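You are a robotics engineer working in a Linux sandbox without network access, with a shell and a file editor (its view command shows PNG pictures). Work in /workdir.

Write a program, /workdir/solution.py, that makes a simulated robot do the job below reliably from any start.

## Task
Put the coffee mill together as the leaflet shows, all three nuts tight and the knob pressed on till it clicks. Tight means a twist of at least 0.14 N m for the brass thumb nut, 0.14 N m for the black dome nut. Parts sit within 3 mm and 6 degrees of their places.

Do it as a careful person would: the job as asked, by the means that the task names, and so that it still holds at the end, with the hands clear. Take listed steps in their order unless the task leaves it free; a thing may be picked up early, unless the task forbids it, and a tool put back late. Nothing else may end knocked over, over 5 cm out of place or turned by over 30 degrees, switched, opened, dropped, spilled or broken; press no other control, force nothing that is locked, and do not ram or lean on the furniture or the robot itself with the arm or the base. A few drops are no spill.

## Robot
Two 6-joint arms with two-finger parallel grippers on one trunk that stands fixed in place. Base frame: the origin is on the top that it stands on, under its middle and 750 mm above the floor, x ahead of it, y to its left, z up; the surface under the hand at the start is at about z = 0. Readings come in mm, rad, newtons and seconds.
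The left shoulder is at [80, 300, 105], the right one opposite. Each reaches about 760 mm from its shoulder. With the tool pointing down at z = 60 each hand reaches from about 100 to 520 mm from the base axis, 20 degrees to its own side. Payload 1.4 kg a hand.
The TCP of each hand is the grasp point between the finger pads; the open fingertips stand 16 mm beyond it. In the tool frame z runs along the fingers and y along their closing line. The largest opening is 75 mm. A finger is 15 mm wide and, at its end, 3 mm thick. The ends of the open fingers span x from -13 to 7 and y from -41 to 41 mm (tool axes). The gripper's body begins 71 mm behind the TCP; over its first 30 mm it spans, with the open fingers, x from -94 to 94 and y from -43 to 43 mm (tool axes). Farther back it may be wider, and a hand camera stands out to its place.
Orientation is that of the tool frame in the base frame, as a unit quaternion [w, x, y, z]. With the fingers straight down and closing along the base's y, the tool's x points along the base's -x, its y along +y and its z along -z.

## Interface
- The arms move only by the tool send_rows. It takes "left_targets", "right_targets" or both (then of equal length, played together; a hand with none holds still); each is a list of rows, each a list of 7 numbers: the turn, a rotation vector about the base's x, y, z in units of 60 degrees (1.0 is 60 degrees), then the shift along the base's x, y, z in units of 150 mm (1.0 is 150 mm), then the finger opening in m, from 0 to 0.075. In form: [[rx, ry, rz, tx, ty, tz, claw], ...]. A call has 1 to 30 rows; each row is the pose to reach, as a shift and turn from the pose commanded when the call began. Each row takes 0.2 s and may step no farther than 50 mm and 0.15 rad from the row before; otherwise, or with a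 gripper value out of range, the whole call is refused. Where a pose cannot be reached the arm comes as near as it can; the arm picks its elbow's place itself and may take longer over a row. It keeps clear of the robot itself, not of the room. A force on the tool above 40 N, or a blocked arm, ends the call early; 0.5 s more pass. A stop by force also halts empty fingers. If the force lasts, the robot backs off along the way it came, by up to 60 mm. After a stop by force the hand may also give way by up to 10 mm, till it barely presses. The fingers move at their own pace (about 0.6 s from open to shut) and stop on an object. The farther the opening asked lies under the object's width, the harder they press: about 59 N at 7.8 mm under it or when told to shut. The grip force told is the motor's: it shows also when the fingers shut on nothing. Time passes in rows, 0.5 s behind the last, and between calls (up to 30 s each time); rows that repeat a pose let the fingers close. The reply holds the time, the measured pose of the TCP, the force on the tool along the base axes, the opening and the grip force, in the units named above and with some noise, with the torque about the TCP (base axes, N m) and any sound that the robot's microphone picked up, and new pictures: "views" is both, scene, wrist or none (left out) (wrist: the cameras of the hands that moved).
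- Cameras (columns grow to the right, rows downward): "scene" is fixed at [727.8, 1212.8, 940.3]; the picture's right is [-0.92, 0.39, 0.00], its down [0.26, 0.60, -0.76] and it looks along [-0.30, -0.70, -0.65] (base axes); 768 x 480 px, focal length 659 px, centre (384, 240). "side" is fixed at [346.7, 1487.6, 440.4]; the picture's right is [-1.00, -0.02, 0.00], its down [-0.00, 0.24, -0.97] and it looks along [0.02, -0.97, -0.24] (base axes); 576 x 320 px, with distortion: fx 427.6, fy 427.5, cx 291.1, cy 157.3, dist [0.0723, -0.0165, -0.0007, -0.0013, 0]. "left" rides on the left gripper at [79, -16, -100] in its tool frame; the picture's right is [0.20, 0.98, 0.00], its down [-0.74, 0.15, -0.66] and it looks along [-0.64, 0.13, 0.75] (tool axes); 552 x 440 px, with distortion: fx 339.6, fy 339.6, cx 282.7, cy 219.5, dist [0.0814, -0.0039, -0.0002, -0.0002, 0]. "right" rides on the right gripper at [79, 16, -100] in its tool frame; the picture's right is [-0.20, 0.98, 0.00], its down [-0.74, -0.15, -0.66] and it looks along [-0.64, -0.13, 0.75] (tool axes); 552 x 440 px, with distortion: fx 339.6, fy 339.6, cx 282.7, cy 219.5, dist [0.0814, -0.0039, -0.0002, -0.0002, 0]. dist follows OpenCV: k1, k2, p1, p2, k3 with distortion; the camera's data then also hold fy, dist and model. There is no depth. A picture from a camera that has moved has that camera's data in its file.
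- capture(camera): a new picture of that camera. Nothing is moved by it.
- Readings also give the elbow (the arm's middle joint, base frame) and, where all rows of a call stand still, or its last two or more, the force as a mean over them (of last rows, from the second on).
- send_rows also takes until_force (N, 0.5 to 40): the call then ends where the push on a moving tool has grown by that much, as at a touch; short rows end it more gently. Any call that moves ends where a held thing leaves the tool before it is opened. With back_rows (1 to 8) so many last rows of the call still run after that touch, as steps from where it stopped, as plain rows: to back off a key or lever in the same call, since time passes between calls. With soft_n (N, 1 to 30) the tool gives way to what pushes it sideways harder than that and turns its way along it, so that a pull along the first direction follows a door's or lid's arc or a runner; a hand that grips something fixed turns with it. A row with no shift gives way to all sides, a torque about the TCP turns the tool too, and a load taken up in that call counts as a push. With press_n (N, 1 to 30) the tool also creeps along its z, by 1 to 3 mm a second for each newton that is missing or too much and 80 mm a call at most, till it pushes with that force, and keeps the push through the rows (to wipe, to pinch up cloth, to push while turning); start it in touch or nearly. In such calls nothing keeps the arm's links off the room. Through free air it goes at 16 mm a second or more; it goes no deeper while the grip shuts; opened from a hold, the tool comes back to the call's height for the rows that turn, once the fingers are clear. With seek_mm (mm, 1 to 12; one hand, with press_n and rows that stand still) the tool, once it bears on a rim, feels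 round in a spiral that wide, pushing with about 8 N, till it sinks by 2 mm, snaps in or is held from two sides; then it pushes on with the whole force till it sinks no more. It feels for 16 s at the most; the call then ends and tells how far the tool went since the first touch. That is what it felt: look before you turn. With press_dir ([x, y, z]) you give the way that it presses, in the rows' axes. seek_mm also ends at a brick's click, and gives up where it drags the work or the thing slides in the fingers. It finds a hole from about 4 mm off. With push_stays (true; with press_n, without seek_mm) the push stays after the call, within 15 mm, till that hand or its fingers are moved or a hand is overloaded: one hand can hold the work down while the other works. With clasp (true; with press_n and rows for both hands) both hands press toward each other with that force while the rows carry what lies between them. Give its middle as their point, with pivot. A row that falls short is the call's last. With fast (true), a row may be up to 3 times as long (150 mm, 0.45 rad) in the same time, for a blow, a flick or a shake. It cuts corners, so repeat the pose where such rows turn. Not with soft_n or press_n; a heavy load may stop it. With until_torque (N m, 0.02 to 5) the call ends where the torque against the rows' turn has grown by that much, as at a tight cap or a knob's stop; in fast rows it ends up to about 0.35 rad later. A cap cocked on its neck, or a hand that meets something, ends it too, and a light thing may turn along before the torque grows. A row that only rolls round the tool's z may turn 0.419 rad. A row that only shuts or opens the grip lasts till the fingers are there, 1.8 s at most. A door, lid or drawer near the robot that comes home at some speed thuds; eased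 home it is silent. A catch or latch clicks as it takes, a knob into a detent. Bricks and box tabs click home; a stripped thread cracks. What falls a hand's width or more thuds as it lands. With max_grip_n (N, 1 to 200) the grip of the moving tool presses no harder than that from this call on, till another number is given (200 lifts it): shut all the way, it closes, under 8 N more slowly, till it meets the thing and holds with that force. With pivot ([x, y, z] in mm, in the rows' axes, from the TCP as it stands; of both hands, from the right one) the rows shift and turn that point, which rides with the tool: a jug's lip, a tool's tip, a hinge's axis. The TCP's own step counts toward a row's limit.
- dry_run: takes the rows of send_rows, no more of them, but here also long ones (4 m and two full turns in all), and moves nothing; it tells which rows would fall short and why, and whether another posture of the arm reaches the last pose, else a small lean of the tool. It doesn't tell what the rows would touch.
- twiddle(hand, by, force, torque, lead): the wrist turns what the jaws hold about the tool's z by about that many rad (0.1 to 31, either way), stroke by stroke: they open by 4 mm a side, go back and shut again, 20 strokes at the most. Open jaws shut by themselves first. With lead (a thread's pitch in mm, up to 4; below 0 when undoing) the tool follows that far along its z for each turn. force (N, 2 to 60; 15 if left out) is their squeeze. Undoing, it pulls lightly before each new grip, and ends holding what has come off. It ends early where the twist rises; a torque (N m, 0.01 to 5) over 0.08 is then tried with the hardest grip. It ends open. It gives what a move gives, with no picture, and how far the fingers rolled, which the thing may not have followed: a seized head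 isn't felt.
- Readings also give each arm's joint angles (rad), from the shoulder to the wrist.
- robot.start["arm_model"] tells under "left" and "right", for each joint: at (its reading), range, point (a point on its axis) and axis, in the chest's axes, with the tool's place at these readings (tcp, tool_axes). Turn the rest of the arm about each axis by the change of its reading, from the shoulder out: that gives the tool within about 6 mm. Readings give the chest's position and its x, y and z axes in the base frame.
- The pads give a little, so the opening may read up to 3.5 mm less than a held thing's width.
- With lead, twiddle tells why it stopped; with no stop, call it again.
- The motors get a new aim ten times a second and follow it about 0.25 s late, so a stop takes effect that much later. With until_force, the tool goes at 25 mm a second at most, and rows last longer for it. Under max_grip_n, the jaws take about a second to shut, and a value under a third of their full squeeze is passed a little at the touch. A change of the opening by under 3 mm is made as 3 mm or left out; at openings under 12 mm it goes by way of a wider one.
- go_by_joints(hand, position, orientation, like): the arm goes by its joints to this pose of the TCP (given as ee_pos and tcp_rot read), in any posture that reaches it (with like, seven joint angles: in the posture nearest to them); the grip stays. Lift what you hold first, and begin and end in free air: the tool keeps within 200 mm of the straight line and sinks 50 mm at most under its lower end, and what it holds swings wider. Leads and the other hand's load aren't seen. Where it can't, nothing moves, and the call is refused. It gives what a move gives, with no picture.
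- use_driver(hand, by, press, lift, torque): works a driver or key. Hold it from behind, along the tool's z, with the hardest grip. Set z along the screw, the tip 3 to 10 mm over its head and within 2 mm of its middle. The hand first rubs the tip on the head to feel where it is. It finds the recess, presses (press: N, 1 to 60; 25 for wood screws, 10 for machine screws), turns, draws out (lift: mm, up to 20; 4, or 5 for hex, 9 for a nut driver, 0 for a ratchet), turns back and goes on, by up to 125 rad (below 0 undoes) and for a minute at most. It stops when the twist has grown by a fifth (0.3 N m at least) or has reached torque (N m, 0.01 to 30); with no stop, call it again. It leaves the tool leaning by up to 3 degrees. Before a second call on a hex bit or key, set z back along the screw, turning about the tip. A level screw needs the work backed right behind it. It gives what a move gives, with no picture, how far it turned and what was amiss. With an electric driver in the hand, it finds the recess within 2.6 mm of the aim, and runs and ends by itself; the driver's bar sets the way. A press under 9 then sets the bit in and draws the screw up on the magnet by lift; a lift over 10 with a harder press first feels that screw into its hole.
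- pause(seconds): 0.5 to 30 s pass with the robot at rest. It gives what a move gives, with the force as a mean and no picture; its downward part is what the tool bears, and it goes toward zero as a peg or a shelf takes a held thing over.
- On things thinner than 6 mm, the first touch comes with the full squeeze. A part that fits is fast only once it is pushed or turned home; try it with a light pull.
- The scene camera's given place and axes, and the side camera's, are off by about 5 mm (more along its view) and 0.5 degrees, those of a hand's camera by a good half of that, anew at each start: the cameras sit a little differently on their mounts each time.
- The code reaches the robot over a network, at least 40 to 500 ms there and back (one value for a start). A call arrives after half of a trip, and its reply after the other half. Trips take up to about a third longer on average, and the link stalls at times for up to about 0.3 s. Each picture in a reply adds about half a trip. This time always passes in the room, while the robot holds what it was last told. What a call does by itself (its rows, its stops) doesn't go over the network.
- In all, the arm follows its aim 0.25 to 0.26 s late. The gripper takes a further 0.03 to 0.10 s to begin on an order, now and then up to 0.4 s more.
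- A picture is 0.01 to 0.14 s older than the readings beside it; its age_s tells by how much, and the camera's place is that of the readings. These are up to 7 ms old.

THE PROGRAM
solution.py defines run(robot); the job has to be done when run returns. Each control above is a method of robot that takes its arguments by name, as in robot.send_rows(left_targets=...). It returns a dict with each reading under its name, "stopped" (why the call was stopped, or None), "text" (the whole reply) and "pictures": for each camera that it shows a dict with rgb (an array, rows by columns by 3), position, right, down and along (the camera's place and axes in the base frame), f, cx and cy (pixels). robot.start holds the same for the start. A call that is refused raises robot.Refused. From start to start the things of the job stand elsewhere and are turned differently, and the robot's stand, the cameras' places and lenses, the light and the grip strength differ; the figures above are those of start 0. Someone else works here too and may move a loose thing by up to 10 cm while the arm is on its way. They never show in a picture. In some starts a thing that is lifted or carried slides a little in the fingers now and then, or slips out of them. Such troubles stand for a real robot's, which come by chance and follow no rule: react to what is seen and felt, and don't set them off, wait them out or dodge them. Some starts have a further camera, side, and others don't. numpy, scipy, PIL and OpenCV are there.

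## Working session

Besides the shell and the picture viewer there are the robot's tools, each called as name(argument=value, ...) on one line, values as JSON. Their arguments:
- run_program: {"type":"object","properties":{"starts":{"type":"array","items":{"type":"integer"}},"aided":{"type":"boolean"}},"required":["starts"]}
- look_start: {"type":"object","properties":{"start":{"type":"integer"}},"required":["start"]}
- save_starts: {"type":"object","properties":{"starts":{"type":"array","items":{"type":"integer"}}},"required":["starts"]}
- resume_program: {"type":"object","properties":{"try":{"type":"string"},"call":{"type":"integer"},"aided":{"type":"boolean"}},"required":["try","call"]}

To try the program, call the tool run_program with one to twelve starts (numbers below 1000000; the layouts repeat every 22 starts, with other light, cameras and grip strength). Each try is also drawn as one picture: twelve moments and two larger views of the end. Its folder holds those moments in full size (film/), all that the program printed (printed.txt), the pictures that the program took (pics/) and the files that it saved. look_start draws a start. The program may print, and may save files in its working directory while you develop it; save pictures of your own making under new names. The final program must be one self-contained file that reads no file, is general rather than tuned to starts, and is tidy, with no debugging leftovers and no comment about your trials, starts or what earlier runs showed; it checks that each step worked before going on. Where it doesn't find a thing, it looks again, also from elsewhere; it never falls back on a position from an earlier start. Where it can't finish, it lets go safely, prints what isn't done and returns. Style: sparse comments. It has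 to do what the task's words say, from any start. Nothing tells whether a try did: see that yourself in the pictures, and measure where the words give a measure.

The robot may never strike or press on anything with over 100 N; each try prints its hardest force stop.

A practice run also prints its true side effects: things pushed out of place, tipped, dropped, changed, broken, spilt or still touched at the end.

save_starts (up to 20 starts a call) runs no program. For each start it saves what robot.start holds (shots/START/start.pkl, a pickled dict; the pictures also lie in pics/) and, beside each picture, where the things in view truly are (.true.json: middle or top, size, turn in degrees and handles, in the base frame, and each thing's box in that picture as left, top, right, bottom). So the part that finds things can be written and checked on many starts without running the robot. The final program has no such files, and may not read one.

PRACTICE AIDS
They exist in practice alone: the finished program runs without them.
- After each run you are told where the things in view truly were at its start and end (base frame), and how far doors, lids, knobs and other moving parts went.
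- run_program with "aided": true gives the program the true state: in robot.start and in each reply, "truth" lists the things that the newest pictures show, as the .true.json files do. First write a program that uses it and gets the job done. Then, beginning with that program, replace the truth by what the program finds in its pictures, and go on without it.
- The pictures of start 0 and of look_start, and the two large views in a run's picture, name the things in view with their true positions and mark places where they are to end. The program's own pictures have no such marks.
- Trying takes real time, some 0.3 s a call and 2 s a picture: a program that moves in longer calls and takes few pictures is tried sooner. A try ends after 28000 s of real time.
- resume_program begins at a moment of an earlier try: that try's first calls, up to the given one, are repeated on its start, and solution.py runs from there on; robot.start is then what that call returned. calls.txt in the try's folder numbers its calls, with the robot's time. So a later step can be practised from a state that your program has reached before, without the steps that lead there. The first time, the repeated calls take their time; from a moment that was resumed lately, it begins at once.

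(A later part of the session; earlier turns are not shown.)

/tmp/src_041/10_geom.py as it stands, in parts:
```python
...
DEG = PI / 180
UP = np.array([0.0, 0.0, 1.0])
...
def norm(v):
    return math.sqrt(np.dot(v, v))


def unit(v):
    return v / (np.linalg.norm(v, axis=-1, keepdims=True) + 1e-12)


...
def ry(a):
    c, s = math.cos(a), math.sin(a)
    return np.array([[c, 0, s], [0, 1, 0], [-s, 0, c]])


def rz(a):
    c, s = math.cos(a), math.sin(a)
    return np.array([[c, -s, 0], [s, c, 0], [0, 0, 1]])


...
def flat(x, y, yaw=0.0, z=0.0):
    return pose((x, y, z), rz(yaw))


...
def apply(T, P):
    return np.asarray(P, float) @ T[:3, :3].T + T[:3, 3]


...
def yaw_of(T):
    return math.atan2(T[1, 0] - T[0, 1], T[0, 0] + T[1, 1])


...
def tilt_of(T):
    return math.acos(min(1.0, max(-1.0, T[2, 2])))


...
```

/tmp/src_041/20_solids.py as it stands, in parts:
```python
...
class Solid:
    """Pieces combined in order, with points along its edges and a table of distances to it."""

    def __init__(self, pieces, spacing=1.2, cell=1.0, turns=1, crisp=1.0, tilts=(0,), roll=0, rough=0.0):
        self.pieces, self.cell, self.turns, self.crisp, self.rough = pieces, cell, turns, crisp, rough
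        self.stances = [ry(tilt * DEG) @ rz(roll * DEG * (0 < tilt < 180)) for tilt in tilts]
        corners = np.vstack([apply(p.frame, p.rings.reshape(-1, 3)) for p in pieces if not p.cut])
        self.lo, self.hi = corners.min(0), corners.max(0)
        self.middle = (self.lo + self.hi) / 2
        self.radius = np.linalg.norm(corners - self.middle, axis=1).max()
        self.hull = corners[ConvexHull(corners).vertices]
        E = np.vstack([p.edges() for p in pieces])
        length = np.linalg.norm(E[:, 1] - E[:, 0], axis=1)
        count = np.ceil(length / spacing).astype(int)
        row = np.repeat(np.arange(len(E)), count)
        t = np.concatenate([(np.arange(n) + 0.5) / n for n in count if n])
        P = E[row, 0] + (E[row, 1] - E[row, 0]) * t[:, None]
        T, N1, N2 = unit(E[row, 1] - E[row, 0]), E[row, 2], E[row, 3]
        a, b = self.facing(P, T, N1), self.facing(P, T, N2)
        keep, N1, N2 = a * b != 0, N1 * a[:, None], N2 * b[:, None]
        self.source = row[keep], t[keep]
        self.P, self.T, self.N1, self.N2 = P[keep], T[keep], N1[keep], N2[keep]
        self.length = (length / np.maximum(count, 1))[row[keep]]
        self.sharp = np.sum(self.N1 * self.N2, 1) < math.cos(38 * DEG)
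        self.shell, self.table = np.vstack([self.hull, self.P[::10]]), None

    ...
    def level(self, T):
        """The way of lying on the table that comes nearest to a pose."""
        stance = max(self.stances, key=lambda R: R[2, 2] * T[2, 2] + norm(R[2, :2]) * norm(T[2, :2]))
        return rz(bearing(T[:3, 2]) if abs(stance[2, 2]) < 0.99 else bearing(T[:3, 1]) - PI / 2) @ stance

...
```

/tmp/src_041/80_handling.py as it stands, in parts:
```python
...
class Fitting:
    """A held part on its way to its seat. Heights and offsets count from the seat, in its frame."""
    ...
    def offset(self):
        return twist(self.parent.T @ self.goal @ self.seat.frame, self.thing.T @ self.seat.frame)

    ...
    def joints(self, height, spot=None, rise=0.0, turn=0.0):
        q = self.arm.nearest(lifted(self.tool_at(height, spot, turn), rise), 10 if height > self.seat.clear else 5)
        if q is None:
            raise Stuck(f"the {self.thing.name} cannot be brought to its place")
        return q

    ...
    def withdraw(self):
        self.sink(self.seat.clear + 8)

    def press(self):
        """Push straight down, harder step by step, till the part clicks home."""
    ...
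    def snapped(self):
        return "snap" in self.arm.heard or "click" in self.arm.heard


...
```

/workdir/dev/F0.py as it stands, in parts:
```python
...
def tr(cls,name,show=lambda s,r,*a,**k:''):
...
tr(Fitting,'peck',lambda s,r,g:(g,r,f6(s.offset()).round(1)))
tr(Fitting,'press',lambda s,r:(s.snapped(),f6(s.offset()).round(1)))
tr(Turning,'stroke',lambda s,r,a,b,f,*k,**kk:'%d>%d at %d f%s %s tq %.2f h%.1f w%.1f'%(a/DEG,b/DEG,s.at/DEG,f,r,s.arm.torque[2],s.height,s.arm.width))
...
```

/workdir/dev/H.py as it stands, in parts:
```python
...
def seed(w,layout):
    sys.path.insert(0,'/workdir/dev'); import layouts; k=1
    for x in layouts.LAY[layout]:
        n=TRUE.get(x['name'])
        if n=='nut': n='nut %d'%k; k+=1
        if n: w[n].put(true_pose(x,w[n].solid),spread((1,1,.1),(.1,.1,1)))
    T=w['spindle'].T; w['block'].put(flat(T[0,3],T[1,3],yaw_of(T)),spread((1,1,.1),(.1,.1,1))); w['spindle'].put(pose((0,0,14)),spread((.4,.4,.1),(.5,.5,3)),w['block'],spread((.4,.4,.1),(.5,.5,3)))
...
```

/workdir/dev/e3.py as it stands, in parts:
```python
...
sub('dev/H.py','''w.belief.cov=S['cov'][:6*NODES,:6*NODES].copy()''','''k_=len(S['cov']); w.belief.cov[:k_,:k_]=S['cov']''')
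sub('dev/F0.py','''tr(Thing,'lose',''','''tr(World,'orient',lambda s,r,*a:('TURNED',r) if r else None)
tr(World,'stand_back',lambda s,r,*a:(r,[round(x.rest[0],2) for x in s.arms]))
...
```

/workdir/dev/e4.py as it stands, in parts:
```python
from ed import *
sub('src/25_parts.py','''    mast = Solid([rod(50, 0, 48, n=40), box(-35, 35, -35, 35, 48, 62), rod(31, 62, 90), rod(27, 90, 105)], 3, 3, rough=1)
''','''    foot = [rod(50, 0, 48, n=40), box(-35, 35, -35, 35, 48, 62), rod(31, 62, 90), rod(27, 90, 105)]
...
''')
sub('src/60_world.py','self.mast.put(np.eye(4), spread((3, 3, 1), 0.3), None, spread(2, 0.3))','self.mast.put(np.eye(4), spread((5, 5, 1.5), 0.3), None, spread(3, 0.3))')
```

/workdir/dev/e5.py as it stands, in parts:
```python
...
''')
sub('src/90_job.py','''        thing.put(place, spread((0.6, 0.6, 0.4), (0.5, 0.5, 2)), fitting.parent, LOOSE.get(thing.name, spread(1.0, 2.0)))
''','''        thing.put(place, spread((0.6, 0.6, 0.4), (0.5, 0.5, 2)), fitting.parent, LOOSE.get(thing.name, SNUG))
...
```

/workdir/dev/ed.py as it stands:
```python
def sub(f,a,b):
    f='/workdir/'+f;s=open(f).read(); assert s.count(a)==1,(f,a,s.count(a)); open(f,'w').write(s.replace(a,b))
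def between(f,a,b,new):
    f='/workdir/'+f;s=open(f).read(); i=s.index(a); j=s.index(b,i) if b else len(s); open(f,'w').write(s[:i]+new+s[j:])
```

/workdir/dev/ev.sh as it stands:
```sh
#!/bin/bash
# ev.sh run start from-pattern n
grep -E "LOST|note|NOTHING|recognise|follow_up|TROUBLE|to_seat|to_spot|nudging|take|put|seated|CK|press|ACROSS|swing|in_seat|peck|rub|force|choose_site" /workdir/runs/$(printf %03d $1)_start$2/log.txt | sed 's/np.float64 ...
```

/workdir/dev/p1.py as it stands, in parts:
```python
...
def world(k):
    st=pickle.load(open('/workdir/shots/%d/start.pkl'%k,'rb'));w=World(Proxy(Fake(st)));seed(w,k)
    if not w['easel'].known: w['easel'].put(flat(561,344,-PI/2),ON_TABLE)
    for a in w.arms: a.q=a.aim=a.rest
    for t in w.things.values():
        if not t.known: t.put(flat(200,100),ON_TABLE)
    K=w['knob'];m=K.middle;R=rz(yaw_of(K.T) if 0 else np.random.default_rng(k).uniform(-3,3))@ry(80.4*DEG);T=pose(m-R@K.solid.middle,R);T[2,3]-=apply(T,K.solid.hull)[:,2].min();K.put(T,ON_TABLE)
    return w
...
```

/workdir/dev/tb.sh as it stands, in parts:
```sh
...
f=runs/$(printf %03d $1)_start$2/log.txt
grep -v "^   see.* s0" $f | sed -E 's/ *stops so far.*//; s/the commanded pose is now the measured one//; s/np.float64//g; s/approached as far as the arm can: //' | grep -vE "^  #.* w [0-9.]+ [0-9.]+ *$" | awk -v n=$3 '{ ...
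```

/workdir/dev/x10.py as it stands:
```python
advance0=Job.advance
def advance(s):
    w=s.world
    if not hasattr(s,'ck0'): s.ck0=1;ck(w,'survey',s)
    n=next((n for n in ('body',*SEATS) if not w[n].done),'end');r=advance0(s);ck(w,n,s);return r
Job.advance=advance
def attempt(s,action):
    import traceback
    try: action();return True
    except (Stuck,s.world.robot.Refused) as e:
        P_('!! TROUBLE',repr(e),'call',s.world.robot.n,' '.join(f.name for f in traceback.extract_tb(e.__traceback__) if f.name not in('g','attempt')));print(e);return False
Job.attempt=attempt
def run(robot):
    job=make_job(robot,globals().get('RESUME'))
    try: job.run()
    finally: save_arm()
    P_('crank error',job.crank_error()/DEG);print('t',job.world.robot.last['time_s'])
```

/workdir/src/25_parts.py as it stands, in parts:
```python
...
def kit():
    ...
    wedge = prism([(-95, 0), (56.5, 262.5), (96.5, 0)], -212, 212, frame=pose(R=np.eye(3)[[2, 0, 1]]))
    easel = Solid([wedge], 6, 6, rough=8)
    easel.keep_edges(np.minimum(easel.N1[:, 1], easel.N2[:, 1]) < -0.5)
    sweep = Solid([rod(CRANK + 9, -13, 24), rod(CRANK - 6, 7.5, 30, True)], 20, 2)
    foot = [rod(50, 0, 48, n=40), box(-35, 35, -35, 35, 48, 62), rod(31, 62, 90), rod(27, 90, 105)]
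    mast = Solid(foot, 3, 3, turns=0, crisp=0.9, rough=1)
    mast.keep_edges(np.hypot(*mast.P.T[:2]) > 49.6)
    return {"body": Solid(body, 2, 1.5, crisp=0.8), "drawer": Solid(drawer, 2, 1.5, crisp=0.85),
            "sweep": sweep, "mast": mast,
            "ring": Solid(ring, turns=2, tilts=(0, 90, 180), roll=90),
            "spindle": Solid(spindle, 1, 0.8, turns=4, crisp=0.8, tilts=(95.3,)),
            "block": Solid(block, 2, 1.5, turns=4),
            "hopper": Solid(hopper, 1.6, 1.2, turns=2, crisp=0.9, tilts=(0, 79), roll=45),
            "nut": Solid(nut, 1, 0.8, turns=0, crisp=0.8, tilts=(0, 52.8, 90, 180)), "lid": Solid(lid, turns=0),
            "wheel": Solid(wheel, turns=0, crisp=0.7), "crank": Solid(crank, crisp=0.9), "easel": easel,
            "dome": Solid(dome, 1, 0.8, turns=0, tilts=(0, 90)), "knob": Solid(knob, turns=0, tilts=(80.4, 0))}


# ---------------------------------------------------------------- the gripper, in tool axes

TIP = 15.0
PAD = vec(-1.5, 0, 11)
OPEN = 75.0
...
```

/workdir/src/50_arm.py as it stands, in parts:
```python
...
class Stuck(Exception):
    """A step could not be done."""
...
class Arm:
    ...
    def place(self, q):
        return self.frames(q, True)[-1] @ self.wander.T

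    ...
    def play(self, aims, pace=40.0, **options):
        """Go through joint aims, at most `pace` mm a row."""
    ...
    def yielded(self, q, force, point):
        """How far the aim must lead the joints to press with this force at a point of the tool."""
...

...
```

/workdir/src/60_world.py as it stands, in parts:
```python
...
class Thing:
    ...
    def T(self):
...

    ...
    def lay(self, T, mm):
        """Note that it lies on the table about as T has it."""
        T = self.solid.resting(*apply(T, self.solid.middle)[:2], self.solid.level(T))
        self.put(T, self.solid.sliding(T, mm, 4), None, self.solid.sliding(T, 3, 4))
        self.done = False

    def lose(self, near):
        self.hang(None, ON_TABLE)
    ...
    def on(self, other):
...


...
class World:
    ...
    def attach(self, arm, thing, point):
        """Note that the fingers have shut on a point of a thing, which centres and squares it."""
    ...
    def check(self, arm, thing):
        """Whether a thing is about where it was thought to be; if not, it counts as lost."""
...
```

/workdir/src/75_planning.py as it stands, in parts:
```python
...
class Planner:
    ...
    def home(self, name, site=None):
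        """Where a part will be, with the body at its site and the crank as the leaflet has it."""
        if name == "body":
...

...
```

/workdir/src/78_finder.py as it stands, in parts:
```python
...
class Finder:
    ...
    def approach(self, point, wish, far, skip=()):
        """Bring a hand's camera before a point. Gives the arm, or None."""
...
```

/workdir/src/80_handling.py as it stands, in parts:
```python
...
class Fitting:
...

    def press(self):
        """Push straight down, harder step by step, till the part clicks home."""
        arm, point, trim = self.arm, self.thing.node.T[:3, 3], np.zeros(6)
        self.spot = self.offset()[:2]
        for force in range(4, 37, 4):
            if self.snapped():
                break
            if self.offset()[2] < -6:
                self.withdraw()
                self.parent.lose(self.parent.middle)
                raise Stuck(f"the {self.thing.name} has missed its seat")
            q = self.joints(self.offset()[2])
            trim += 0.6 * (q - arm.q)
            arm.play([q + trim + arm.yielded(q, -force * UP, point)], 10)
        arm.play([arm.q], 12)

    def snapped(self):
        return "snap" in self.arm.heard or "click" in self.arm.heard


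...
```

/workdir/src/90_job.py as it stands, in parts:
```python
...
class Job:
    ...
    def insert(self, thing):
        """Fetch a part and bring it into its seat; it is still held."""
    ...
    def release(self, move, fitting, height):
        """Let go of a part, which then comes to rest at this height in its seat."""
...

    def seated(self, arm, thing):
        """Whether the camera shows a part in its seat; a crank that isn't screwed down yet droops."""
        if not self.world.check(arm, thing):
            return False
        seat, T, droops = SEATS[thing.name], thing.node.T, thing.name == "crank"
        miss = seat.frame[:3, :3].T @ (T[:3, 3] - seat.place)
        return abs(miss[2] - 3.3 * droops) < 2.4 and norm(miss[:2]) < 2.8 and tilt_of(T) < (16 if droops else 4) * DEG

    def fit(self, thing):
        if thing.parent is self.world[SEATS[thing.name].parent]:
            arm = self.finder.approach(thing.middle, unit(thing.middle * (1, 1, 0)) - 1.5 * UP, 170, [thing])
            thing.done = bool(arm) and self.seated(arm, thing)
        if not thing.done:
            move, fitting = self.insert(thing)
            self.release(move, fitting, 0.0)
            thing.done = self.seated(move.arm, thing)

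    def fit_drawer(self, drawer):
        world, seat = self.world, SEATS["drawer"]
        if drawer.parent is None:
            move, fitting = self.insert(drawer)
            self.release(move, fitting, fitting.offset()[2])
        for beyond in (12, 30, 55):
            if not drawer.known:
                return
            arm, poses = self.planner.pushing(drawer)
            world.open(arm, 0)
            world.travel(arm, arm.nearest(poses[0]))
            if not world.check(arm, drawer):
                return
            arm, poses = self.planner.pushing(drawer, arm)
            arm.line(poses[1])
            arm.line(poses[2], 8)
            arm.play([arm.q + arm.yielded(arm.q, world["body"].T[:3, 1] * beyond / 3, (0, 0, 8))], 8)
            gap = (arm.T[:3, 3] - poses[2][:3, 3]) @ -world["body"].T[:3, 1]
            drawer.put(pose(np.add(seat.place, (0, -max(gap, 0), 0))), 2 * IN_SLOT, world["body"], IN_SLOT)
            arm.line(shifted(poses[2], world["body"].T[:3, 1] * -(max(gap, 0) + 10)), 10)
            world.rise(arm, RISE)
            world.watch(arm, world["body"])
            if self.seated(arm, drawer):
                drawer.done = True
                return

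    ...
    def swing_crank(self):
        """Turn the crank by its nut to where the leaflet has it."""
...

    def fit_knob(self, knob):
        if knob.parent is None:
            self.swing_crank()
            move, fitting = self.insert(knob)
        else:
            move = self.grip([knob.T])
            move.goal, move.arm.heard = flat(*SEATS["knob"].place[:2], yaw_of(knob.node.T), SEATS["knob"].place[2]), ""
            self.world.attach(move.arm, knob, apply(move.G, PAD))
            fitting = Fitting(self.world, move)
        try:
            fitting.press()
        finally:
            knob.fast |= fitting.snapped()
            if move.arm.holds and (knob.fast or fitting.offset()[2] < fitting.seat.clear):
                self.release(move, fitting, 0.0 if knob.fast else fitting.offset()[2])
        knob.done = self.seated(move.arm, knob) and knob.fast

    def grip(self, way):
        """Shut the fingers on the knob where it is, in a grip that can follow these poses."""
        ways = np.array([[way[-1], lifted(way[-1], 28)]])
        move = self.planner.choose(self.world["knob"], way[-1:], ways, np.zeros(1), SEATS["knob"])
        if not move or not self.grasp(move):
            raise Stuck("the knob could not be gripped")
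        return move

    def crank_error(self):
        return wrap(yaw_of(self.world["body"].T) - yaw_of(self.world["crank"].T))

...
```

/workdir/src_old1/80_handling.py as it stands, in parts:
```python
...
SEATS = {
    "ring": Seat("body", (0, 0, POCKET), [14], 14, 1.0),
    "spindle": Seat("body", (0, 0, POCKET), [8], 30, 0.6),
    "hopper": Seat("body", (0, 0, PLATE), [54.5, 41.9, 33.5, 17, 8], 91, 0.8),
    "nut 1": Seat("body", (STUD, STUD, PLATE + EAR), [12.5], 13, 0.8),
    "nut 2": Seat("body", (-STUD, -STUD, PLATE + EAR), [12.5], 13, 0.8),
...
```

```bash
cd /workdir && rm -rf /tmp/src_052 && cp -r src /tmp/src_052 && sed -n 120,146p src/10_geom.py && cat > /tmp/e1.py <<'EOF'
import sys; sys.path.insert(0,'/workdir/dev')
from ed import *
sub('src/20_solids.py','turns=1, crisp=1.0, tilts=(0,), roll=0, rough=0.0):','turns=1, crisp=1.0, stances=((0, 0),), rough=0.0):')
sub('src/20_solids.py','[ry(tilt * DEG) @ rz(roll * DEG * (0 < tilt < 180)) for tilt in tilts]','[ry(tilt * DEG) @ rz(roll * DEG) for tilt, roll in stances]')
sub('src/20_solids.py','''    """Pieces combined in order, with points along its edges and a table of distances to it."""''',
'''    """Pieces combined in order, with points along its edges and a table of distances to it.
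    It looks the same in `turns` turns (0: in all) and may lie in any of its `stances` (tilt, roll)."""''')
sub('src/20_solids.py','''        stance = max(self.stances, key=lambda R: R[2, 2] * T[2, 2]''','''        if self.turns == 1:
            stance = max(self.stances, key=lambda R: R[2] @ T[2, :3])
            return rz(yaw_of(T[:3, :3] @ stance.T)) @ stance
        stance = max(self.stances, key=lambda R: R[2, 2] * T[2, 2]''')
between('src/25_parts.py','            "ring": Solid(ring','\n\n\n# ---------------------------------------------------------------- the gripper','''            "ring": Solid(ring, turns=2, stances=[(0, 0), (90, 90), (180, 0)]),
            "spindle": Solid(spindle, 1, 0.8, turns=4, crisp=0.8, stances=[(95.3, 0)]),
            "hopper": Solid(hopper, 1.6, 1.2, turns=2, crisp=0.9, stances=[(0, 0), (79, 45)]),
            "nut": Solid(nut, 1, 0.8, turns=0, crisp=0.8, stances=[(0, 0), (52.8, 0), (90, 0), (180, 0)]),
            "lid": Solid(lid, turns=0), "wheel": Solid(wheel, turns=0, crisp=0.7),
            "crank": Solid(crank, crisp=0.9, stances=[(0, 0), (90, 88.1), (90, -88.1), (170.5, 180)]),
            "dome": Solid(dome, 1, 0.8, turns=0, stances=[(0, 0), (90, 0)]),
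            "knob": Solid(knob, turns=0, stances=[(80.4, 0), (0, 0)])}''')
sub('src/25_parts.py','''            "sweep": sweep, "mast": mast,
''','''            "sweep": sweep, "mast": mast, "easel": easel, "block": Solid(block, 2, 1.5, turns=4),
''')
EOF
cat dev/ed.py; python /tmp/e1.py; sed -n 48,64p src/25_parts.py; grep -n "tilts\|\.stances" src/*.py dev/H.py dev/V.py; cat dev/V.py | head -60
```

```text
    A = np.zeros((6, 6))
    A[:3, :3] = A[3:, 3:] = T[:3, :3]
    A[:3, 3:] = skew(T[:3, 3]) @ T[:3, :3]
    return A


def yaw_of(T):
    return math.atan2(T[1, 0] - T[0, 1], T[0, 0] + T[1, 1])


def bearing(v):
    return math.atan2(v[1], v[0])


def tilt_of(T):
    return math.acos(min(1.0, max(-1.0, T[2, 2])))


def spread(mm, deg):
    return np.diag(np.concatenate([np.broadcast_to(mm, 3), np.broadcast_to(deg, 3) * DEG]) ** 2)


def about(point, cov):
    A = adjoint(pose(point))
    return A @ cov @ A.T


def sub(f,a,b):
    f='/workdir/'+f;s=open(f).read(); assert s.count(a)==1,(f,a,s.count(a)); open(f,'w').write(s.replace(a,b))
def between(f,a,b,new):
    f='/workdir/'+f;s=open(f).read(); i=s.index(a); j=s.index(b,i) if b else len(s); open(f,'w').write(s[:i]+new+s[j:])
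    easel.keep_edges(np.minimum(easel.N1[:, 1], easel.N2[:, 1]) < -0.5)
    sweep = Solid([rod(CRANK + 9, -13, 24), rod(CRANK - 6, 7.5, 30, True)], 20, 2)
    foot = [rod(50, 0, 48, n=40), box(-35, 35, -35, 35, 48, 62), rod(31, 62, 90), rod(27, 90, 105)]
    mast = Solid(foot, 3, 3, turns=0, crisp=0.9, rough=1)
    mast.keep_edges(np.hypot(*mast.P.T[:2]) > 49.6)
    return {"body": Solid(body, 2, 1.5, crisp=0.8), "drawer": Solid(drawer, 2, 1.5, crisp=0.85),
            "sweep": sweep, "mast": mast, "easel": easel, "block": Solid(block, 2, 1.5, turns=4),
            "ring": Solid(ring, turns=2, stances=[(0, 0), (90, 90), (180, 0)]),
            "spindle": Solid(spindle, 1, 0.8, turns=4, crisp=0.8, stances=[(95.3, 0)]),
            "hopper": Solid(hopper, 1.6, 1.2, turns=2, crisp=0.9, stances=[(0, 0), (79, 45)]),
            "nut": Solid(nut, 1, 0.8, turns=0, crisp=0.8, stances=[(0, 0), (52.8, 0), (90, 0), (180, 0)]),
            "lid": Solid(lid, turns=0), "wheel": Solid(wheel, turns=0, crisp=0.7),
            "crank": Solid(crank, crisp=0.9, stances=[(0, 0), (90, 88.1), (90, -88.1), (170.5, 180)]),
            "dome": Solid(dome, 1, 0.8, turns=0, stances=[(0, 0), (90, 0)]),
            "knob": Solid(knob, turns=0, stances=[(80.4, 0), (0, 0)])}


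src/20_solids.py:87:        self.stances = [ry(tilt * DEG) @ rz(roll * DEG) for tilt, roll in stances]
src/20_solids.py:116:            stance = max(self.stances, key=lambda R: R[2] @ T[2, :3])
src/20_solids.py:118:        stance = max(self.stances, key=lambda R: R[2, 2] * T[2, 2] + norm(R[2, :2]) * norm(T[2, :2]))
src/70_search.py:169:        stances = solid.stances[:1 if thing.hint is None else None]
src/70_search.py:178:        fits.append(self.examine(thing, spot[:2], bare, solid.attitudes(solid.stances[0])))
from O import *
import json,re,layouts
def pictures(run):
    """yield call number, camera name, Picture, arms' q"""
    d='/workdir/runs/'+run
    calls=[int(l.split()[0]) for l in open(d+'/calls.txt') if 'capture' in l]
    files=sorted(f for f in os.listdir(d+'/pics') if f.endswith('.png') and not f.startswith('000'))
    files.sort(key=lambda f:int(f.split('_')[0]))
    A=pickle.load(open(d+'/arm.pkl','rb'))
    for n,f in zip(calls,files):
        j=json.load(open(d+'/pics/'+f[:-3]+'json'));j['rgb']=cv2.imread(d+'/pics/'+f)[:,:,::-1]
        qs={a[1]:a[5] for a in A if a[0]<=n}
        yield n,f.split('_')[1][:-4],Picture(j),qs
def complete(w,layout):
    for x in layouts.LAY[layout]:
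        n=TRUE.get(x['name'])
        if n in w.things and not w[n].known: w[n].put(shifted(true_pose(x,w[n].solid),(6,0,0)),spread(5,3))
def setq(w,qs):
    for a in w.arms: a.q=a.visited=qs.get(a.name,a.q);a.width=75
```

```bash
cd /workdir && cat dev/r1.py dev/r332.py; grep -n "def restore" -A28 dev/H.py; sed -n 1,284p src/50_arm.py | sed -n 150,284p
```

```text
def run(robot):
    path,name,hint=min(RES,key=lambda r:abs(r[0]-robot.start['time_s']))[1:]
    job=make_job(robot,path);w=job.world
    for a in w.arms: a.read(robot.start);a.opening=min(max(a.width,0),75);a.anchor(a.q)
    if name: w[name].lose(vec(*hint))
    job.attempt(job.recover)
    try: job.run()
    finally: save_arm()
    P_('crank error',job.crank_error()/DEG);print('t',job.world.robot.last['time_s'])
RES=[(975,'/workdir/runs/041_start332/ck_lid.pkl',None,None),(1739,'/workdir/runs/041_start335/ck_crank.pkl',None,None)]
69:def restore(robot,path):
70-    S=pickle.load(open(path,'rb')); r=Proxy(robot,S['n']); st=pickle.load(open(os.path.dirname(path)+'/start.pkl','rb')); pickle.dump(st,open('start.pkl','wb'))
71-    r.start=st; w=World(r); k_=len(S['cov']); w.belief.cov[:k_,:k_]=S['cov']
72-    for n,(T,x) in zip(w.belief.nodes,S['nodes']): n.T,n.total=T,x
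73-    by={**w.things,'left':w.left,'right':w.right,None:None}
74-    for k,(p,kn,d,sl) in S['things'].items(): t=w[k]; t.parent,t.known,t.done,t.slack=by[p],kn,d,sl
75-    for a,(q,aim,b,v,o,h,g) in zip(w.arms,S['arms']):
76-        if 'left_ee_pos' in robot.start: a.read(robot.start)
77-        else: a.width=max(o,20)
78-        a.q,a.aim,a.bias,a.visited,a.opening,a.held,(a.held_width,a.load)=q,aim,b,v,o,by[h],g
79-    return w
80-def fresh(robot):
81-    pickle.dump(robot.start,open('start.pkl','wb')); return World(Proxy(robot))
82-
83-ARM=[]
84-send0=Arm.send
85-def send(self,aims,*a,**k):
86-    q0,a0=self.q,self.aim;ok=send0(self,aims,*a,**k);ARM.append((self.robot.n,self.name,q0,a0,np.array(aims),self.q,ok,self.held and self.held.name,self.force,k));return ok
87-Arm.send=send
88-def save_arm(): pickle.dump(ARM,open('arm.pkl','wb'))
89-def layout_of(robot):
90-    sys.path.insert(0,'/workdir/dev'); import layouts
91-    b=[x for x in robot.start['truth'] if x['name']=='coffee mill body'][0]
92-    return min(range(22),key=lambda k:min(norm(np.subtract(x['centre'],b['centre'])) for x in layouts.LAY[k] if x['name']==b['name']))
        self.visited = self.q
        frames = self.frames(self.q, True)
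        U, back = Uncertain(frames[-1]), inv(frames[-1])
        for node, T in zip(self.errors, frames):
            U.J[:, node.at] = adjoint(back @ T)
        for k, (link, axis, share) in enumerate(sag_terms(self.q)):
            U.J[:, self.sag.at.start + k] = share * U.J[:, self.errors[link].at.start + 3 + axis]
        return U @ self.wander.value()

    def camera(self):
        return self.tool() @ self.mount.value()

    @property
    def T(self):
        return self.place(self.q)

    def rows(self, aims, openings=None):
        rows, origin, turn = [], self.forward(self.aim), np.zeros(3)
        for q, opening in zip(aims, openings or [self.opening] * len(aims)):
            T = self.forward(q)
            w, shift = rotvec(T[:3, :3] @ origin[:3, :3].T), (T[:3, 3] - origin[:3, 3]) / 150
            turn = min((w + 2 * PI * k * unit(w) for k in (0, -1, 1)), key=lambda v: norm(v - turn))
            rows.append([*map(float, turn / (60 * DEG)), *map(float, shift), opening / 1000])
        return {self.name + "_targets": rows}

    def allowed(self, path, opening):
        """Whether the robot's own check lets the arm through these joint values, coming from above."""
        top = RAISED + path[0] * (1, 0, 0, 0, 0, 1)
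        lead_in = [*np.linspace(self.aim, top, 6)[1:], *np.linspace(top, path[0], 5)[1:-1]]
        aims = lead_in + [q + self.lead(q) for a, b in zip(path[:1] + path, path) for q in ((a + b) / 2, b)]
        text = self.robot.dry_run(**self.rows(aims, [min(opening + 8, OPEN)] * len(aims)))["text"]
        short = re.search(r"short: row ([\d, ]+)", text)
        return "no clear posture" not in text and (not short or int(short[1].split(",")[-1]) <= len(lead_in))

    def send(self, aims, openings=None, **options):
        """Play joint aims as rows. False if the call ended early."""
        aims = [np.clip(q, self.lo + 0.004, self.hi - 0.004) for q in aims]
        reply = self.robot.send_rows(**self.rows(aims, openings), **options)
        self.read(reply)
        self.aim, self.opening = aims[-1], openings[-1] if openings else self.opening
        self.heard += reply["text"]
        whole = not reply["stopped"] and "out of reach" not in reply["text"]
        if not whole:
            self.anchor(self.q + self.lead(self.q))
        if self.held and not self.holds:
            raise Stuck(f"the {self.held.name} slipped out of the fingers")
        return whole

    @property
    def holds(self):
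        return bool(self.held) and abs(self.width - self.held_width) < min(5, 0.6 * self.held_width)

    def anchor(self, q):
        """Go to joint values by an absolute command, so that the aim is known exactly."""
        q = np.clip(q, self.lo + 0.01, self.hi - 0.01)
        T = self.forward(q)
        like = [-self.side * q[0], q[1], 0, q[2], q[3], self.side * q[4] + PI / 2, self.side * q[5]]
        turn = np.roll(Rotation.from_matrix(T[:3, :3]).as_quat(), 1)
        try:
            self.read(self.robot.go_by_joints(hand=self.name, position=T[:3, 3].tolist(), orientation=turn.tolist(),
                                              like=[float(v) for v in like]))
            self.aim = q
        except self.robot.Refused:
            self.aim = self.q

    def play(self, aims, pace=40.0, **options):
        """Go through joint aims, at most `pace` mm a row."""
        rows, q = [], self.aim
        for goal in aims:
            n = max(1, math.ceil(norm((goal - q) * LEVER) / (1.5 * pace)))
            while True:
                way = [q + (goal - q) * k / n for k in range(n + 1)]
                poses = [self.forward(v) for v in way]
                steps = np.array([twist(a, b) for a, b in zip(poses, poses[1:])])
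                worst = max(np.linalg.norm(steps[:, :3], axis=1).max() / pace,
                            np.linalg.norm(steps[:, 3:], axis=1).max() / min(0.14, 0.04 + pace / 100))
                if worst <= 1:
                    break
                n = max(n + 1, math.ceil(n * worst))
            rows, q = rows + way[1:], goal
        rows.append(rows[-1])
        return all(self.send(rows[k:k + 30], **options) for k in range(0, len(rows), 30))

    def lead(self, q):
        """How far the aim must lead the joints to bear the load."""
        return self.bias + (self.jacobian(q)[2] * self.load / STIFFNESS if self.load else 0)

    def follow(self, path, pace=40.0, **options):
        """Go through joint values, aiming past each by what friction and load hold back."""
        aims = [b + self.lead(b) + FRICTION * np.tanh((b - a) / 0.002) for a, b in zip([self.q] + path, path)]
        return self.play(aims, pace, **options)

    def straight(self, start, goal, gap, within):
        """Joint values along the straight way between two poses, or None."""
        w = rotvec(goal[:3, :3] @ start[:3, :3].T)
        d = goal[:3, 3] - start[:3, 3]
        n = max(1, math.ceil(max(norm(d), 150 * norm(w)) / gap))
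        path = []
        for k in range(1, n + 1):
            path.append(self.nearest(pose(start[:3, 3] + d * k / n, rot(w * k / n) @ start[:3, :3]), within))
            if path[-1] is None:
                return None
        return path

    def line(self, goal, pace=12.0, within=6.0):
        path = self.straight(self.T, goal, max(pace, 6.0) * 0.95, within)
        if path is None:
            raise Stuck(f"the {self.name} hand cannot reach")
        return self.follow(path, pace)

    def miss(self, goal, point):
        return apply(goal, point) - apply(self.T, point)

    def settle(self, goal, within=0.5, point=(0, 0, 10), tries=3, counts=(1, 1, 1)):
        """Nudge the aim till a point of the tool is where the goal has it, along the axes that count."""
        for _ in range(tries):
            q = self.nearest(goal, 3)
            if q is None or norm(self.miss(goal, point) * counts) < within and norm(twist(self.T, goal)[3:]) < 0.02:
                return
            error = np.clip(q - self.q, -0.03, 0.03)
            lead = np.clip(self.aim - self.q, -0.05, 0.05)
            wanted = self.bias + 0.7 * FRICTION * np.tanh(error / 0.001)
            lead = np.where((wanted - lead) * error > 0, wanted, lead)
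            if not self.play([self.q + lead + 0.8 * error]):
                return
            self.bias = np.clip(self.bias + 0.15 * (self.aim - self.q - self.bias), -0.03, 0.03)

    def yielded(self, q, force, point):
        """How far the aim must lead the joints to press with this force at a point of the tool."""
        return force @ self.jacobian(q, apply(self.forward(q), point))[:3] / STIFFNESS

    def jaws(self, opening, force=200):
        self.send([self.aim] * 4, [float(min(max(opening, 0.0), OPEN))] * 4, max_grip_n=force)
```

```bash
cd /workdir && cat > /tmp/e2.py <<'EOF'
import sys; sys.path.insert(0,'/workdir/dev')
from ed import *
sub('src/60_world.py','''        self.done = False

    def lose''','''        self.done = self.fast = False

    def lose''')
between('src/90_job.py','    def seated(self, arm, thing):','    def fit_drawer','''    def seated(self, arm, thing):
        """Whether the camera shows a part in its seat. A loose crank droops; the round knob's tilt hardly shows."""
        if not self.world.check(arm, thing):
            return False
        seat, T = SEATS[thing.name], thing.node.T
        droop, tilt = {"crank": (3.3, 16), "knob": (0, 12)}.get(thing.name, (0, 4))
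        miss = seat.frame[:3, :3].T @ (T[:3, 3] - seat.place)
        return abs(miss[2] - droop) < 2.4 and norm(miss[:2]) < 2.8 and tilt_of(T) < tilt * DEG

    def stays(self, thing):
        """Whether a new look shows that a part which was let go over its seat is in it."""
        if thing.parent is not self.world[SEATS[thing.name].parent]:
            return False
        arm = self.finder.approach(thing.middle, unit(thing.middle * (1, 1, 0)) - 1.5 * UP, 170, [thing])
        return bool(arm) and self.seated(arm, thing)

    def fit(self, thing):
        thing.done = self.stays(thing)
        if not thing.done:
            move, fitting = self.insert(thing)
            self.release(move, fitting, 0.0)
            thing.done = self.seated(move.arm, thing)

''')
between('src/90_job.py','    def fit_knob(self, knob):','    def grip(self, way):','''    def fit_knob(self, knob):
        """Press the knob on. One that sits on its pin and takes a second hard push without a click is home."""
        knob.done = knob.fast and self.stays(knob)
        if knob.done or not knob.known:
            return
        on_pin = knob.parent is not None
        if on_pin:
            move = self.grip([knob.T])
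            move.goal, move.arm.heard = flat(*SEATS["knob"].place[:2], yaw_of(knob.node.T), SEATS["knob"].place[2]), ""
            self.world.attach(move.arm, knob, apply(move.G, PAD))
            fitting = Fitting(self.world, move)
        else:
            self.swing_crank()
            move, fitting = self.insert(knob)
        try:
            if not fitting.press(-12 if on_pin else -6) and not on_pin:
                fitting.withdraw()
                fitting.parent.lose(fitting.parent.middle)
                raise Stuck("the knob has missed its seat")
            knob.fast = on_pin
        finally:
            knob.fast |= fitting.snapped()
            if move.arm.holds and (knob.fast or fitting.offset()[2] < fitting.seat.clear):
                self.release(move, fitting, 0.0 if knob.fast else fitting.offset()[2])
        knob.done = self.seated(move.arm, knob) and knob.fast

''')
between('src/80_handling.py','    def press(self):','    def snapped','''    def press(self, lowest):
        """Push straight down, harder step by step, till the part clicks home. False if it sinks too low instead."""
        arm, point, trim = self.arm, self.thing.node.T[:3, 3], np.zeros(6)
        self.spot = self.offset()[:2]
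        for force in range(4, 37, 4):
            if self.snapped() or self.offset()[2] < lowest:
                break
            q = self.joints(self.offset()[2])
            trim += 0.6 * (q - arm.q)
            arm.play([q + trim + arm.yielded(q, -force * UP, point)], 10)
        held_up = self.offset()[2] >= lowest
        arm.play([arm.q], 12)
        return held_up or self.snapped()

''')
sub('dev/F0.py',"tr(Fitting,'press',lambda s,r:(s.snapped(),","tr(Fitting,'press',lambda s,r,*a:(r,s.snapped(),")
EOF
python /tmp/e2.py; grep -n "^ *499 \|^ *696 \|^499\|^696" runs/052_start357/calls.txt runs/052_start355/calls.txt | cut -c1-200
cat > dev/r357.py <<'EOF'
RES=[(1078,'/workdir/runs/052_start357/ck_wheel.pkl','crank',(102,141,55))]
EOF
python dev/build.py dev/H.py dev/F0.py dev/x10.py dev/r1.py dev/r357.py; sed -n 345,413p runs/052_start354/log.txt | sed -E 's/ *stops so far.*//; s/np.float64//g; s/  +/ /g' | cut -c1-220 | head -40
```

```text
runs/052_start357/calls.txt:499:499 1077.3 s go_by_joints
runs/052_start357/calls.txt:696:696 1501.2 s dry_run
runs/052_start355/calls.txt:499:499 1052.0 s capture
runs/052_start355/calls.txt:696:696 1484.3 s capture
 to_seat none wheel
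 stand_back (True, [(1.1), (-0.5)])
 to_seat none wheel
 stand_back (True, [(0.84), (-0.5)])
 to_spot none wheel
 lose ('LOST', 'wheel', array([ -6., 226., 5.]))
!! TROUBLE Stuck('the wheel is out of reach') call 574 work advance advance fit insert fetch rearrange
 note ('wheel', 'worth 0.58', array([ -6., 226., 5.]), 'yaw -1 tilt 0', None)
 to_seat none wheel
 stand_back (True, [(1.1), (-0.5)])
 to_seat none wheel
 stand_back (True, [(0.84), (-0.5)])
 to_spot none wheel
 lose ('LOST', 'wheel', array([ -6., 226., 5.]))
!! TROUBLE Stuck('the wheel is out of reach') call 880 work advance advance fit insert fetch rearrange
 recognise ('wheel', (0.34), 885)
 see#887 easel s0.64 p0.12 inn [-2. -2.2 -1.4 -0.1 -0.2 0.5] 
 note ('wheel', 'worth 0.58', array([ -6., 225., 5.]), 'yaw 3 tilt 0', None)
 to_seat wheel left w39 lean18 q[-2.81 -0.2 2.55 1.04 0.2 -0.58]
 see#894 wheel s0.51 p1.00 inn [-0.7 0.3 -0.5 -0.1 -0.1 -0.6] 
 #895 send t1283 n5 l [-9.2, 216.8, 49.9] F [0.4, -0.1, 0.9] T [-0.01, -0.03, -0.05] w 59.3 0.1 left hand out of reach, approached as far as the arm can: row 3 (row 3: the arm would meet the robot's body; short by 3.0 mm
 see#897 wheel s0.51 p1.00 inn [ 0.2 -0.2 -0.1 0.1 -0.1 1.8] 
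 see#899 wheel s0.48 p1.00 inn [-0.2 0.1 0.3 0.1 -0.1 1.1] 
 see#905 wheel s0.46 p0.83 inn [ 0.2 -0.3 -0.7 0.3 -0.1 -1.2] 
 take (True, 'wheel', 38.1, 'level 2.7/1.5', 'call', 905, 't', 1294.8, None)
 see#908 wheel s0.43 p0.84 inn [-0.1 -0. -0.5 -0. -0.5 -0.6] 
 see#908 body s0.80 p0.62 inn [-1.8 -0. 0. 0.4 0.5 -0.6] 
 see#908 drawer s0.68 p0.23 inn [ 0. 0.9 0.3 -0.5 -0. 0.1] 
 see#908 lid s0.86 p0.60 inn [ 0.6 -0. 1.8 0.2 -0.3 0.2] 
 see#908 nut 1 s0.71 p0.13 inn [ 0.8 0.4 6.7 -0.4 0.5 0.1] MOVED
 see#908 nut 2 s0.83 p0.94 inn [ 0.3 -1.4 -2.9 -2.6 -2. 0.1] 
 sink 26.5 [ 0.4 0.1 24.5 0.2 0.1 -0.1] F[ 5.3 -4.7 3.2]
 see#914 wheel s0.41 p0.83 inn [ 0.3 0. -0.1 -0.1 -1.4 -1.4] 
 see#914 body s0.82 p0.62 inn [ 0.2 0.1 -0. 0.1 0.2 -0.4] 
 see#914 drawer s0.68 p0.23 inn [-0.1 0.6 0.2 -0.5 0. -0.1] 
 see#914 spindle s0.45 p0.30 inn [ 0. -0.1 -0.1 0. 0.1 22.7] MOVED
 see#914 lid s0.88 p0.58 inn [-0.1 -0.2 1.6 -0.7 0.4 -1.1] 
 see#914 nut 2 s0.83 p0.93 inn [ 0.4 -1.1 -2.7 -2.6 -2.3 0.6] 
 sink 13.9 [ 0.6 -0.2 18. -0.7 -0. -0.3] F[-1.5 0.3 2.3]
 see#916 wheel FAILED 0.36 p0.81 [-0.1 0.1 -0.6 0. -0.2 0.4]
```

resume_program(try="052_start357", call=499, aided=true)

```text
start 357: the program ran to its end; ended at 1828 s after 353 calls; force stops 0; side effects: none; picture: runs/053_start357/film.png
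truly, at the start (base frame, mm): coffee mill body middle [393.0, 152.0, 47.0], turned -143.0 degrees; grounds drawer middle [319.0, 458.0, 21.0], turned 116.0 degrees; ring burr middle [102.0, -103.0, 11.0], turned -5.0 degrees; burr spindle middle [218.0, 76.0, 63.0], turned -130.0 degrees; copper hopper middle [224.0, 269.0, 23.0], turned 130.0 degrees; hopper lid middle [293.0, -22.0, 7.0], turned -5.0 degrees; grind wheel middle [182.0, -76.0, 5.0], turned 122.0 degrees; steel crank middle [101.0, 142.0, 12.0], turned 3.0 degrees; brass thumb nut middle [499.0, 273.0, 8.0], turned -97.0 degrees; brass thumb nut middle [596.0, 464.0, 8.0], turned -30.0 degrees; black dome nut middle [-35.0, -71.0, 10.0], turned -3.0 degrees; crank knob middle [618.0, 370.0, 13.0], turned 105.0 degrees; spindle block middle [218.0, 76.0, 7.0], turned -130.0 degrees; leaflet middle [550.0, -15.0, 133.0], turned -134.0 degrees; ring shelf middle [-92.0, -361.0, 6.0], turned -135.0 degrees
truly, at the end (base frame, mm): coffee mill body middle [393.0, 152.0, 47.0], turned -143.0 degrees; grounds drawer middle [377.0, 175.0, 31.0], turned -143.0 degrees; ring burr middle [392.0, 153.0, 73.0], turned 37.0 degrees; burr spindle middle [392.0, 152.0, 111.0], turned 110.0 degrees; copper hopper middle [393.0, 153.0, 99.0], turned -143.0 degrees; hopper lid middle [392.0, 152.0, 129.0], turned 55.0 degrees; grind wheel middle [392.0, 152.0, 141.0], turned 163.0 degrees; steel crank middle [358.0, 128.0, 158.0], turned -145.0 degrees; brass thumb nut middle [382.0, 82.0, 89.0], turned -168.0 degrees; brass thumb nut middle [403.0, 225.0, 89.0], turned -110.0 degrees; black dome nut middle [392.0, 151.0, 164.0], turned 82.0 degrees; crank knob middle [322.0, 102.0, 173.0], turned 119.0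 degrees
The mill is put together.
t 1827.4
```

```bash
cd /workdir; dev/ev.sh 53 357 . 45 170
```

```text
 lose ('LOST', 'crank', ([102., 141., 55.]))
== CK survey call 488 t 1087.2 real 6
 note ('crank', 'worth 0.73', ([ 85., 137., 10.]), 'yaw -13 tilt 90', (([ 2., -1., -1.]), -11.0, 90))
 to_seat none crank
 to_seat none crank
 to_seat none crank
 to_spot crank left w6 lean96 q[-1.26 -0.17 2.4 0.83 -0.08 -0.47] to 365/-82/16 tilt90
 take (True, 'crank', 4.8, 'level 10.7/11.0', 'call', 509, 't', 1134.3)
 put ('crank', ([ 1. , 0. , 0.5, 0. , -0.1, -0. ]))
 to_seat none crank
 to_seat none crank
 to_spot crank right w6 lean42 q[ 0.76 -0.14 2.52 0.29 0.76 0.93] to 342/-74/-105 tilt0
 take (True, 'crank', 4.6, 'level 10.2/11.0', 'call', 533, 't', 1180.1)
 put ('crank', ([ 1.8, -4.2, -0. , -0. , -0. , -1. ]))
 to_seat crank left w23 lean30 q[-1.28 0.04 2.26 0.32 -0.15 -0.24]
 take (True, 'crank', 22.1, 'level 1.5/1.0', 'call', 557, 't', 1222.8)
 seated (True, 'crank', ([ 0.12, -0.52, 4.75]), 'tilt 13.1')
== CK crank call 570 t 1241.0 real 163
 to_seat none dome
 to_seat dome right w21 lean42 q[ 2.32 -0.37 2.62 0.29 -0.56 -0.8 ]
 take (True, 'dome', 20.6, 'level 2.0/2.5', 'call', 593, 't', 1283.2)
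 peck (13.6, False, ([-0.2, 0.3, 14. , 1.4, -0.4, 0.2]))
 ACROSS dome (True, True) [-0.3 1.3 14.2 0.1 -0.1 0.2] -> [-0.7 0.3 14.7 0.5 0.2 0.2] 612
 peck (13.6, False, ([-0.6, 0.6, 14.7, 1.3, -0.3, 0.2]))
 peck (13.6, True, ([ 2. , -1.9, 11.8, 0.7, -0.2, 1.3]))
 lose ('LOST', 'crank', ([421., 117., 153.]))
 seated (True, 'dome', ([ 0.08, -0.52, 0.13]), 'tilt 0.3')
== CK dome call 701 t 1594.8 real 1358
 in_seat ('crank', ([0., 0., 0.]), -133.25179082855425)
 lose ('LOST', 'crank', ([388., 109., 157.]))
 in_seat ('crank', ([0., 0., 0.]), 178.96404673547735)
 swing_crank 1.785466218308135
 to_seat none knob
 to_seat none knob
 to_seat none knob
 to_spot knob left w40 lean90 q[ 0.16 0.85 1.06 0.67 -0.07 0.21] to 281/22/-59 tilt80
 take (True, 'knob', 39.3, 'level -5.3/-6.0', 'call', 741, 't', 1667.6)
 put ('knob', ([-0.2, -0.5, -1.2, -8.3, -0. , 1.4]))
 to_seat none knob
 to_seat none knob
 to_spot knob left w29 lean54 q[-0.02 0.49 1.79 1.16 0.36 -0.79] to 371/14/14 tilt0
 take (True, 'knob', 26.9, 'level 21.6/22.0', 'call', 766, 't', 1709.1)
 put ('knob', ([ 1.8, 0.7, 0. , 0. , -0. , 0.2]))
 to_seat knob left w29 lean24 q[0.25 0.19 1.98 0.54 0.03 0.04]
 take (True, 'knob', 26.9, 'level 21.0/22.0', 'call', 791, 't', 1747.2)
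```

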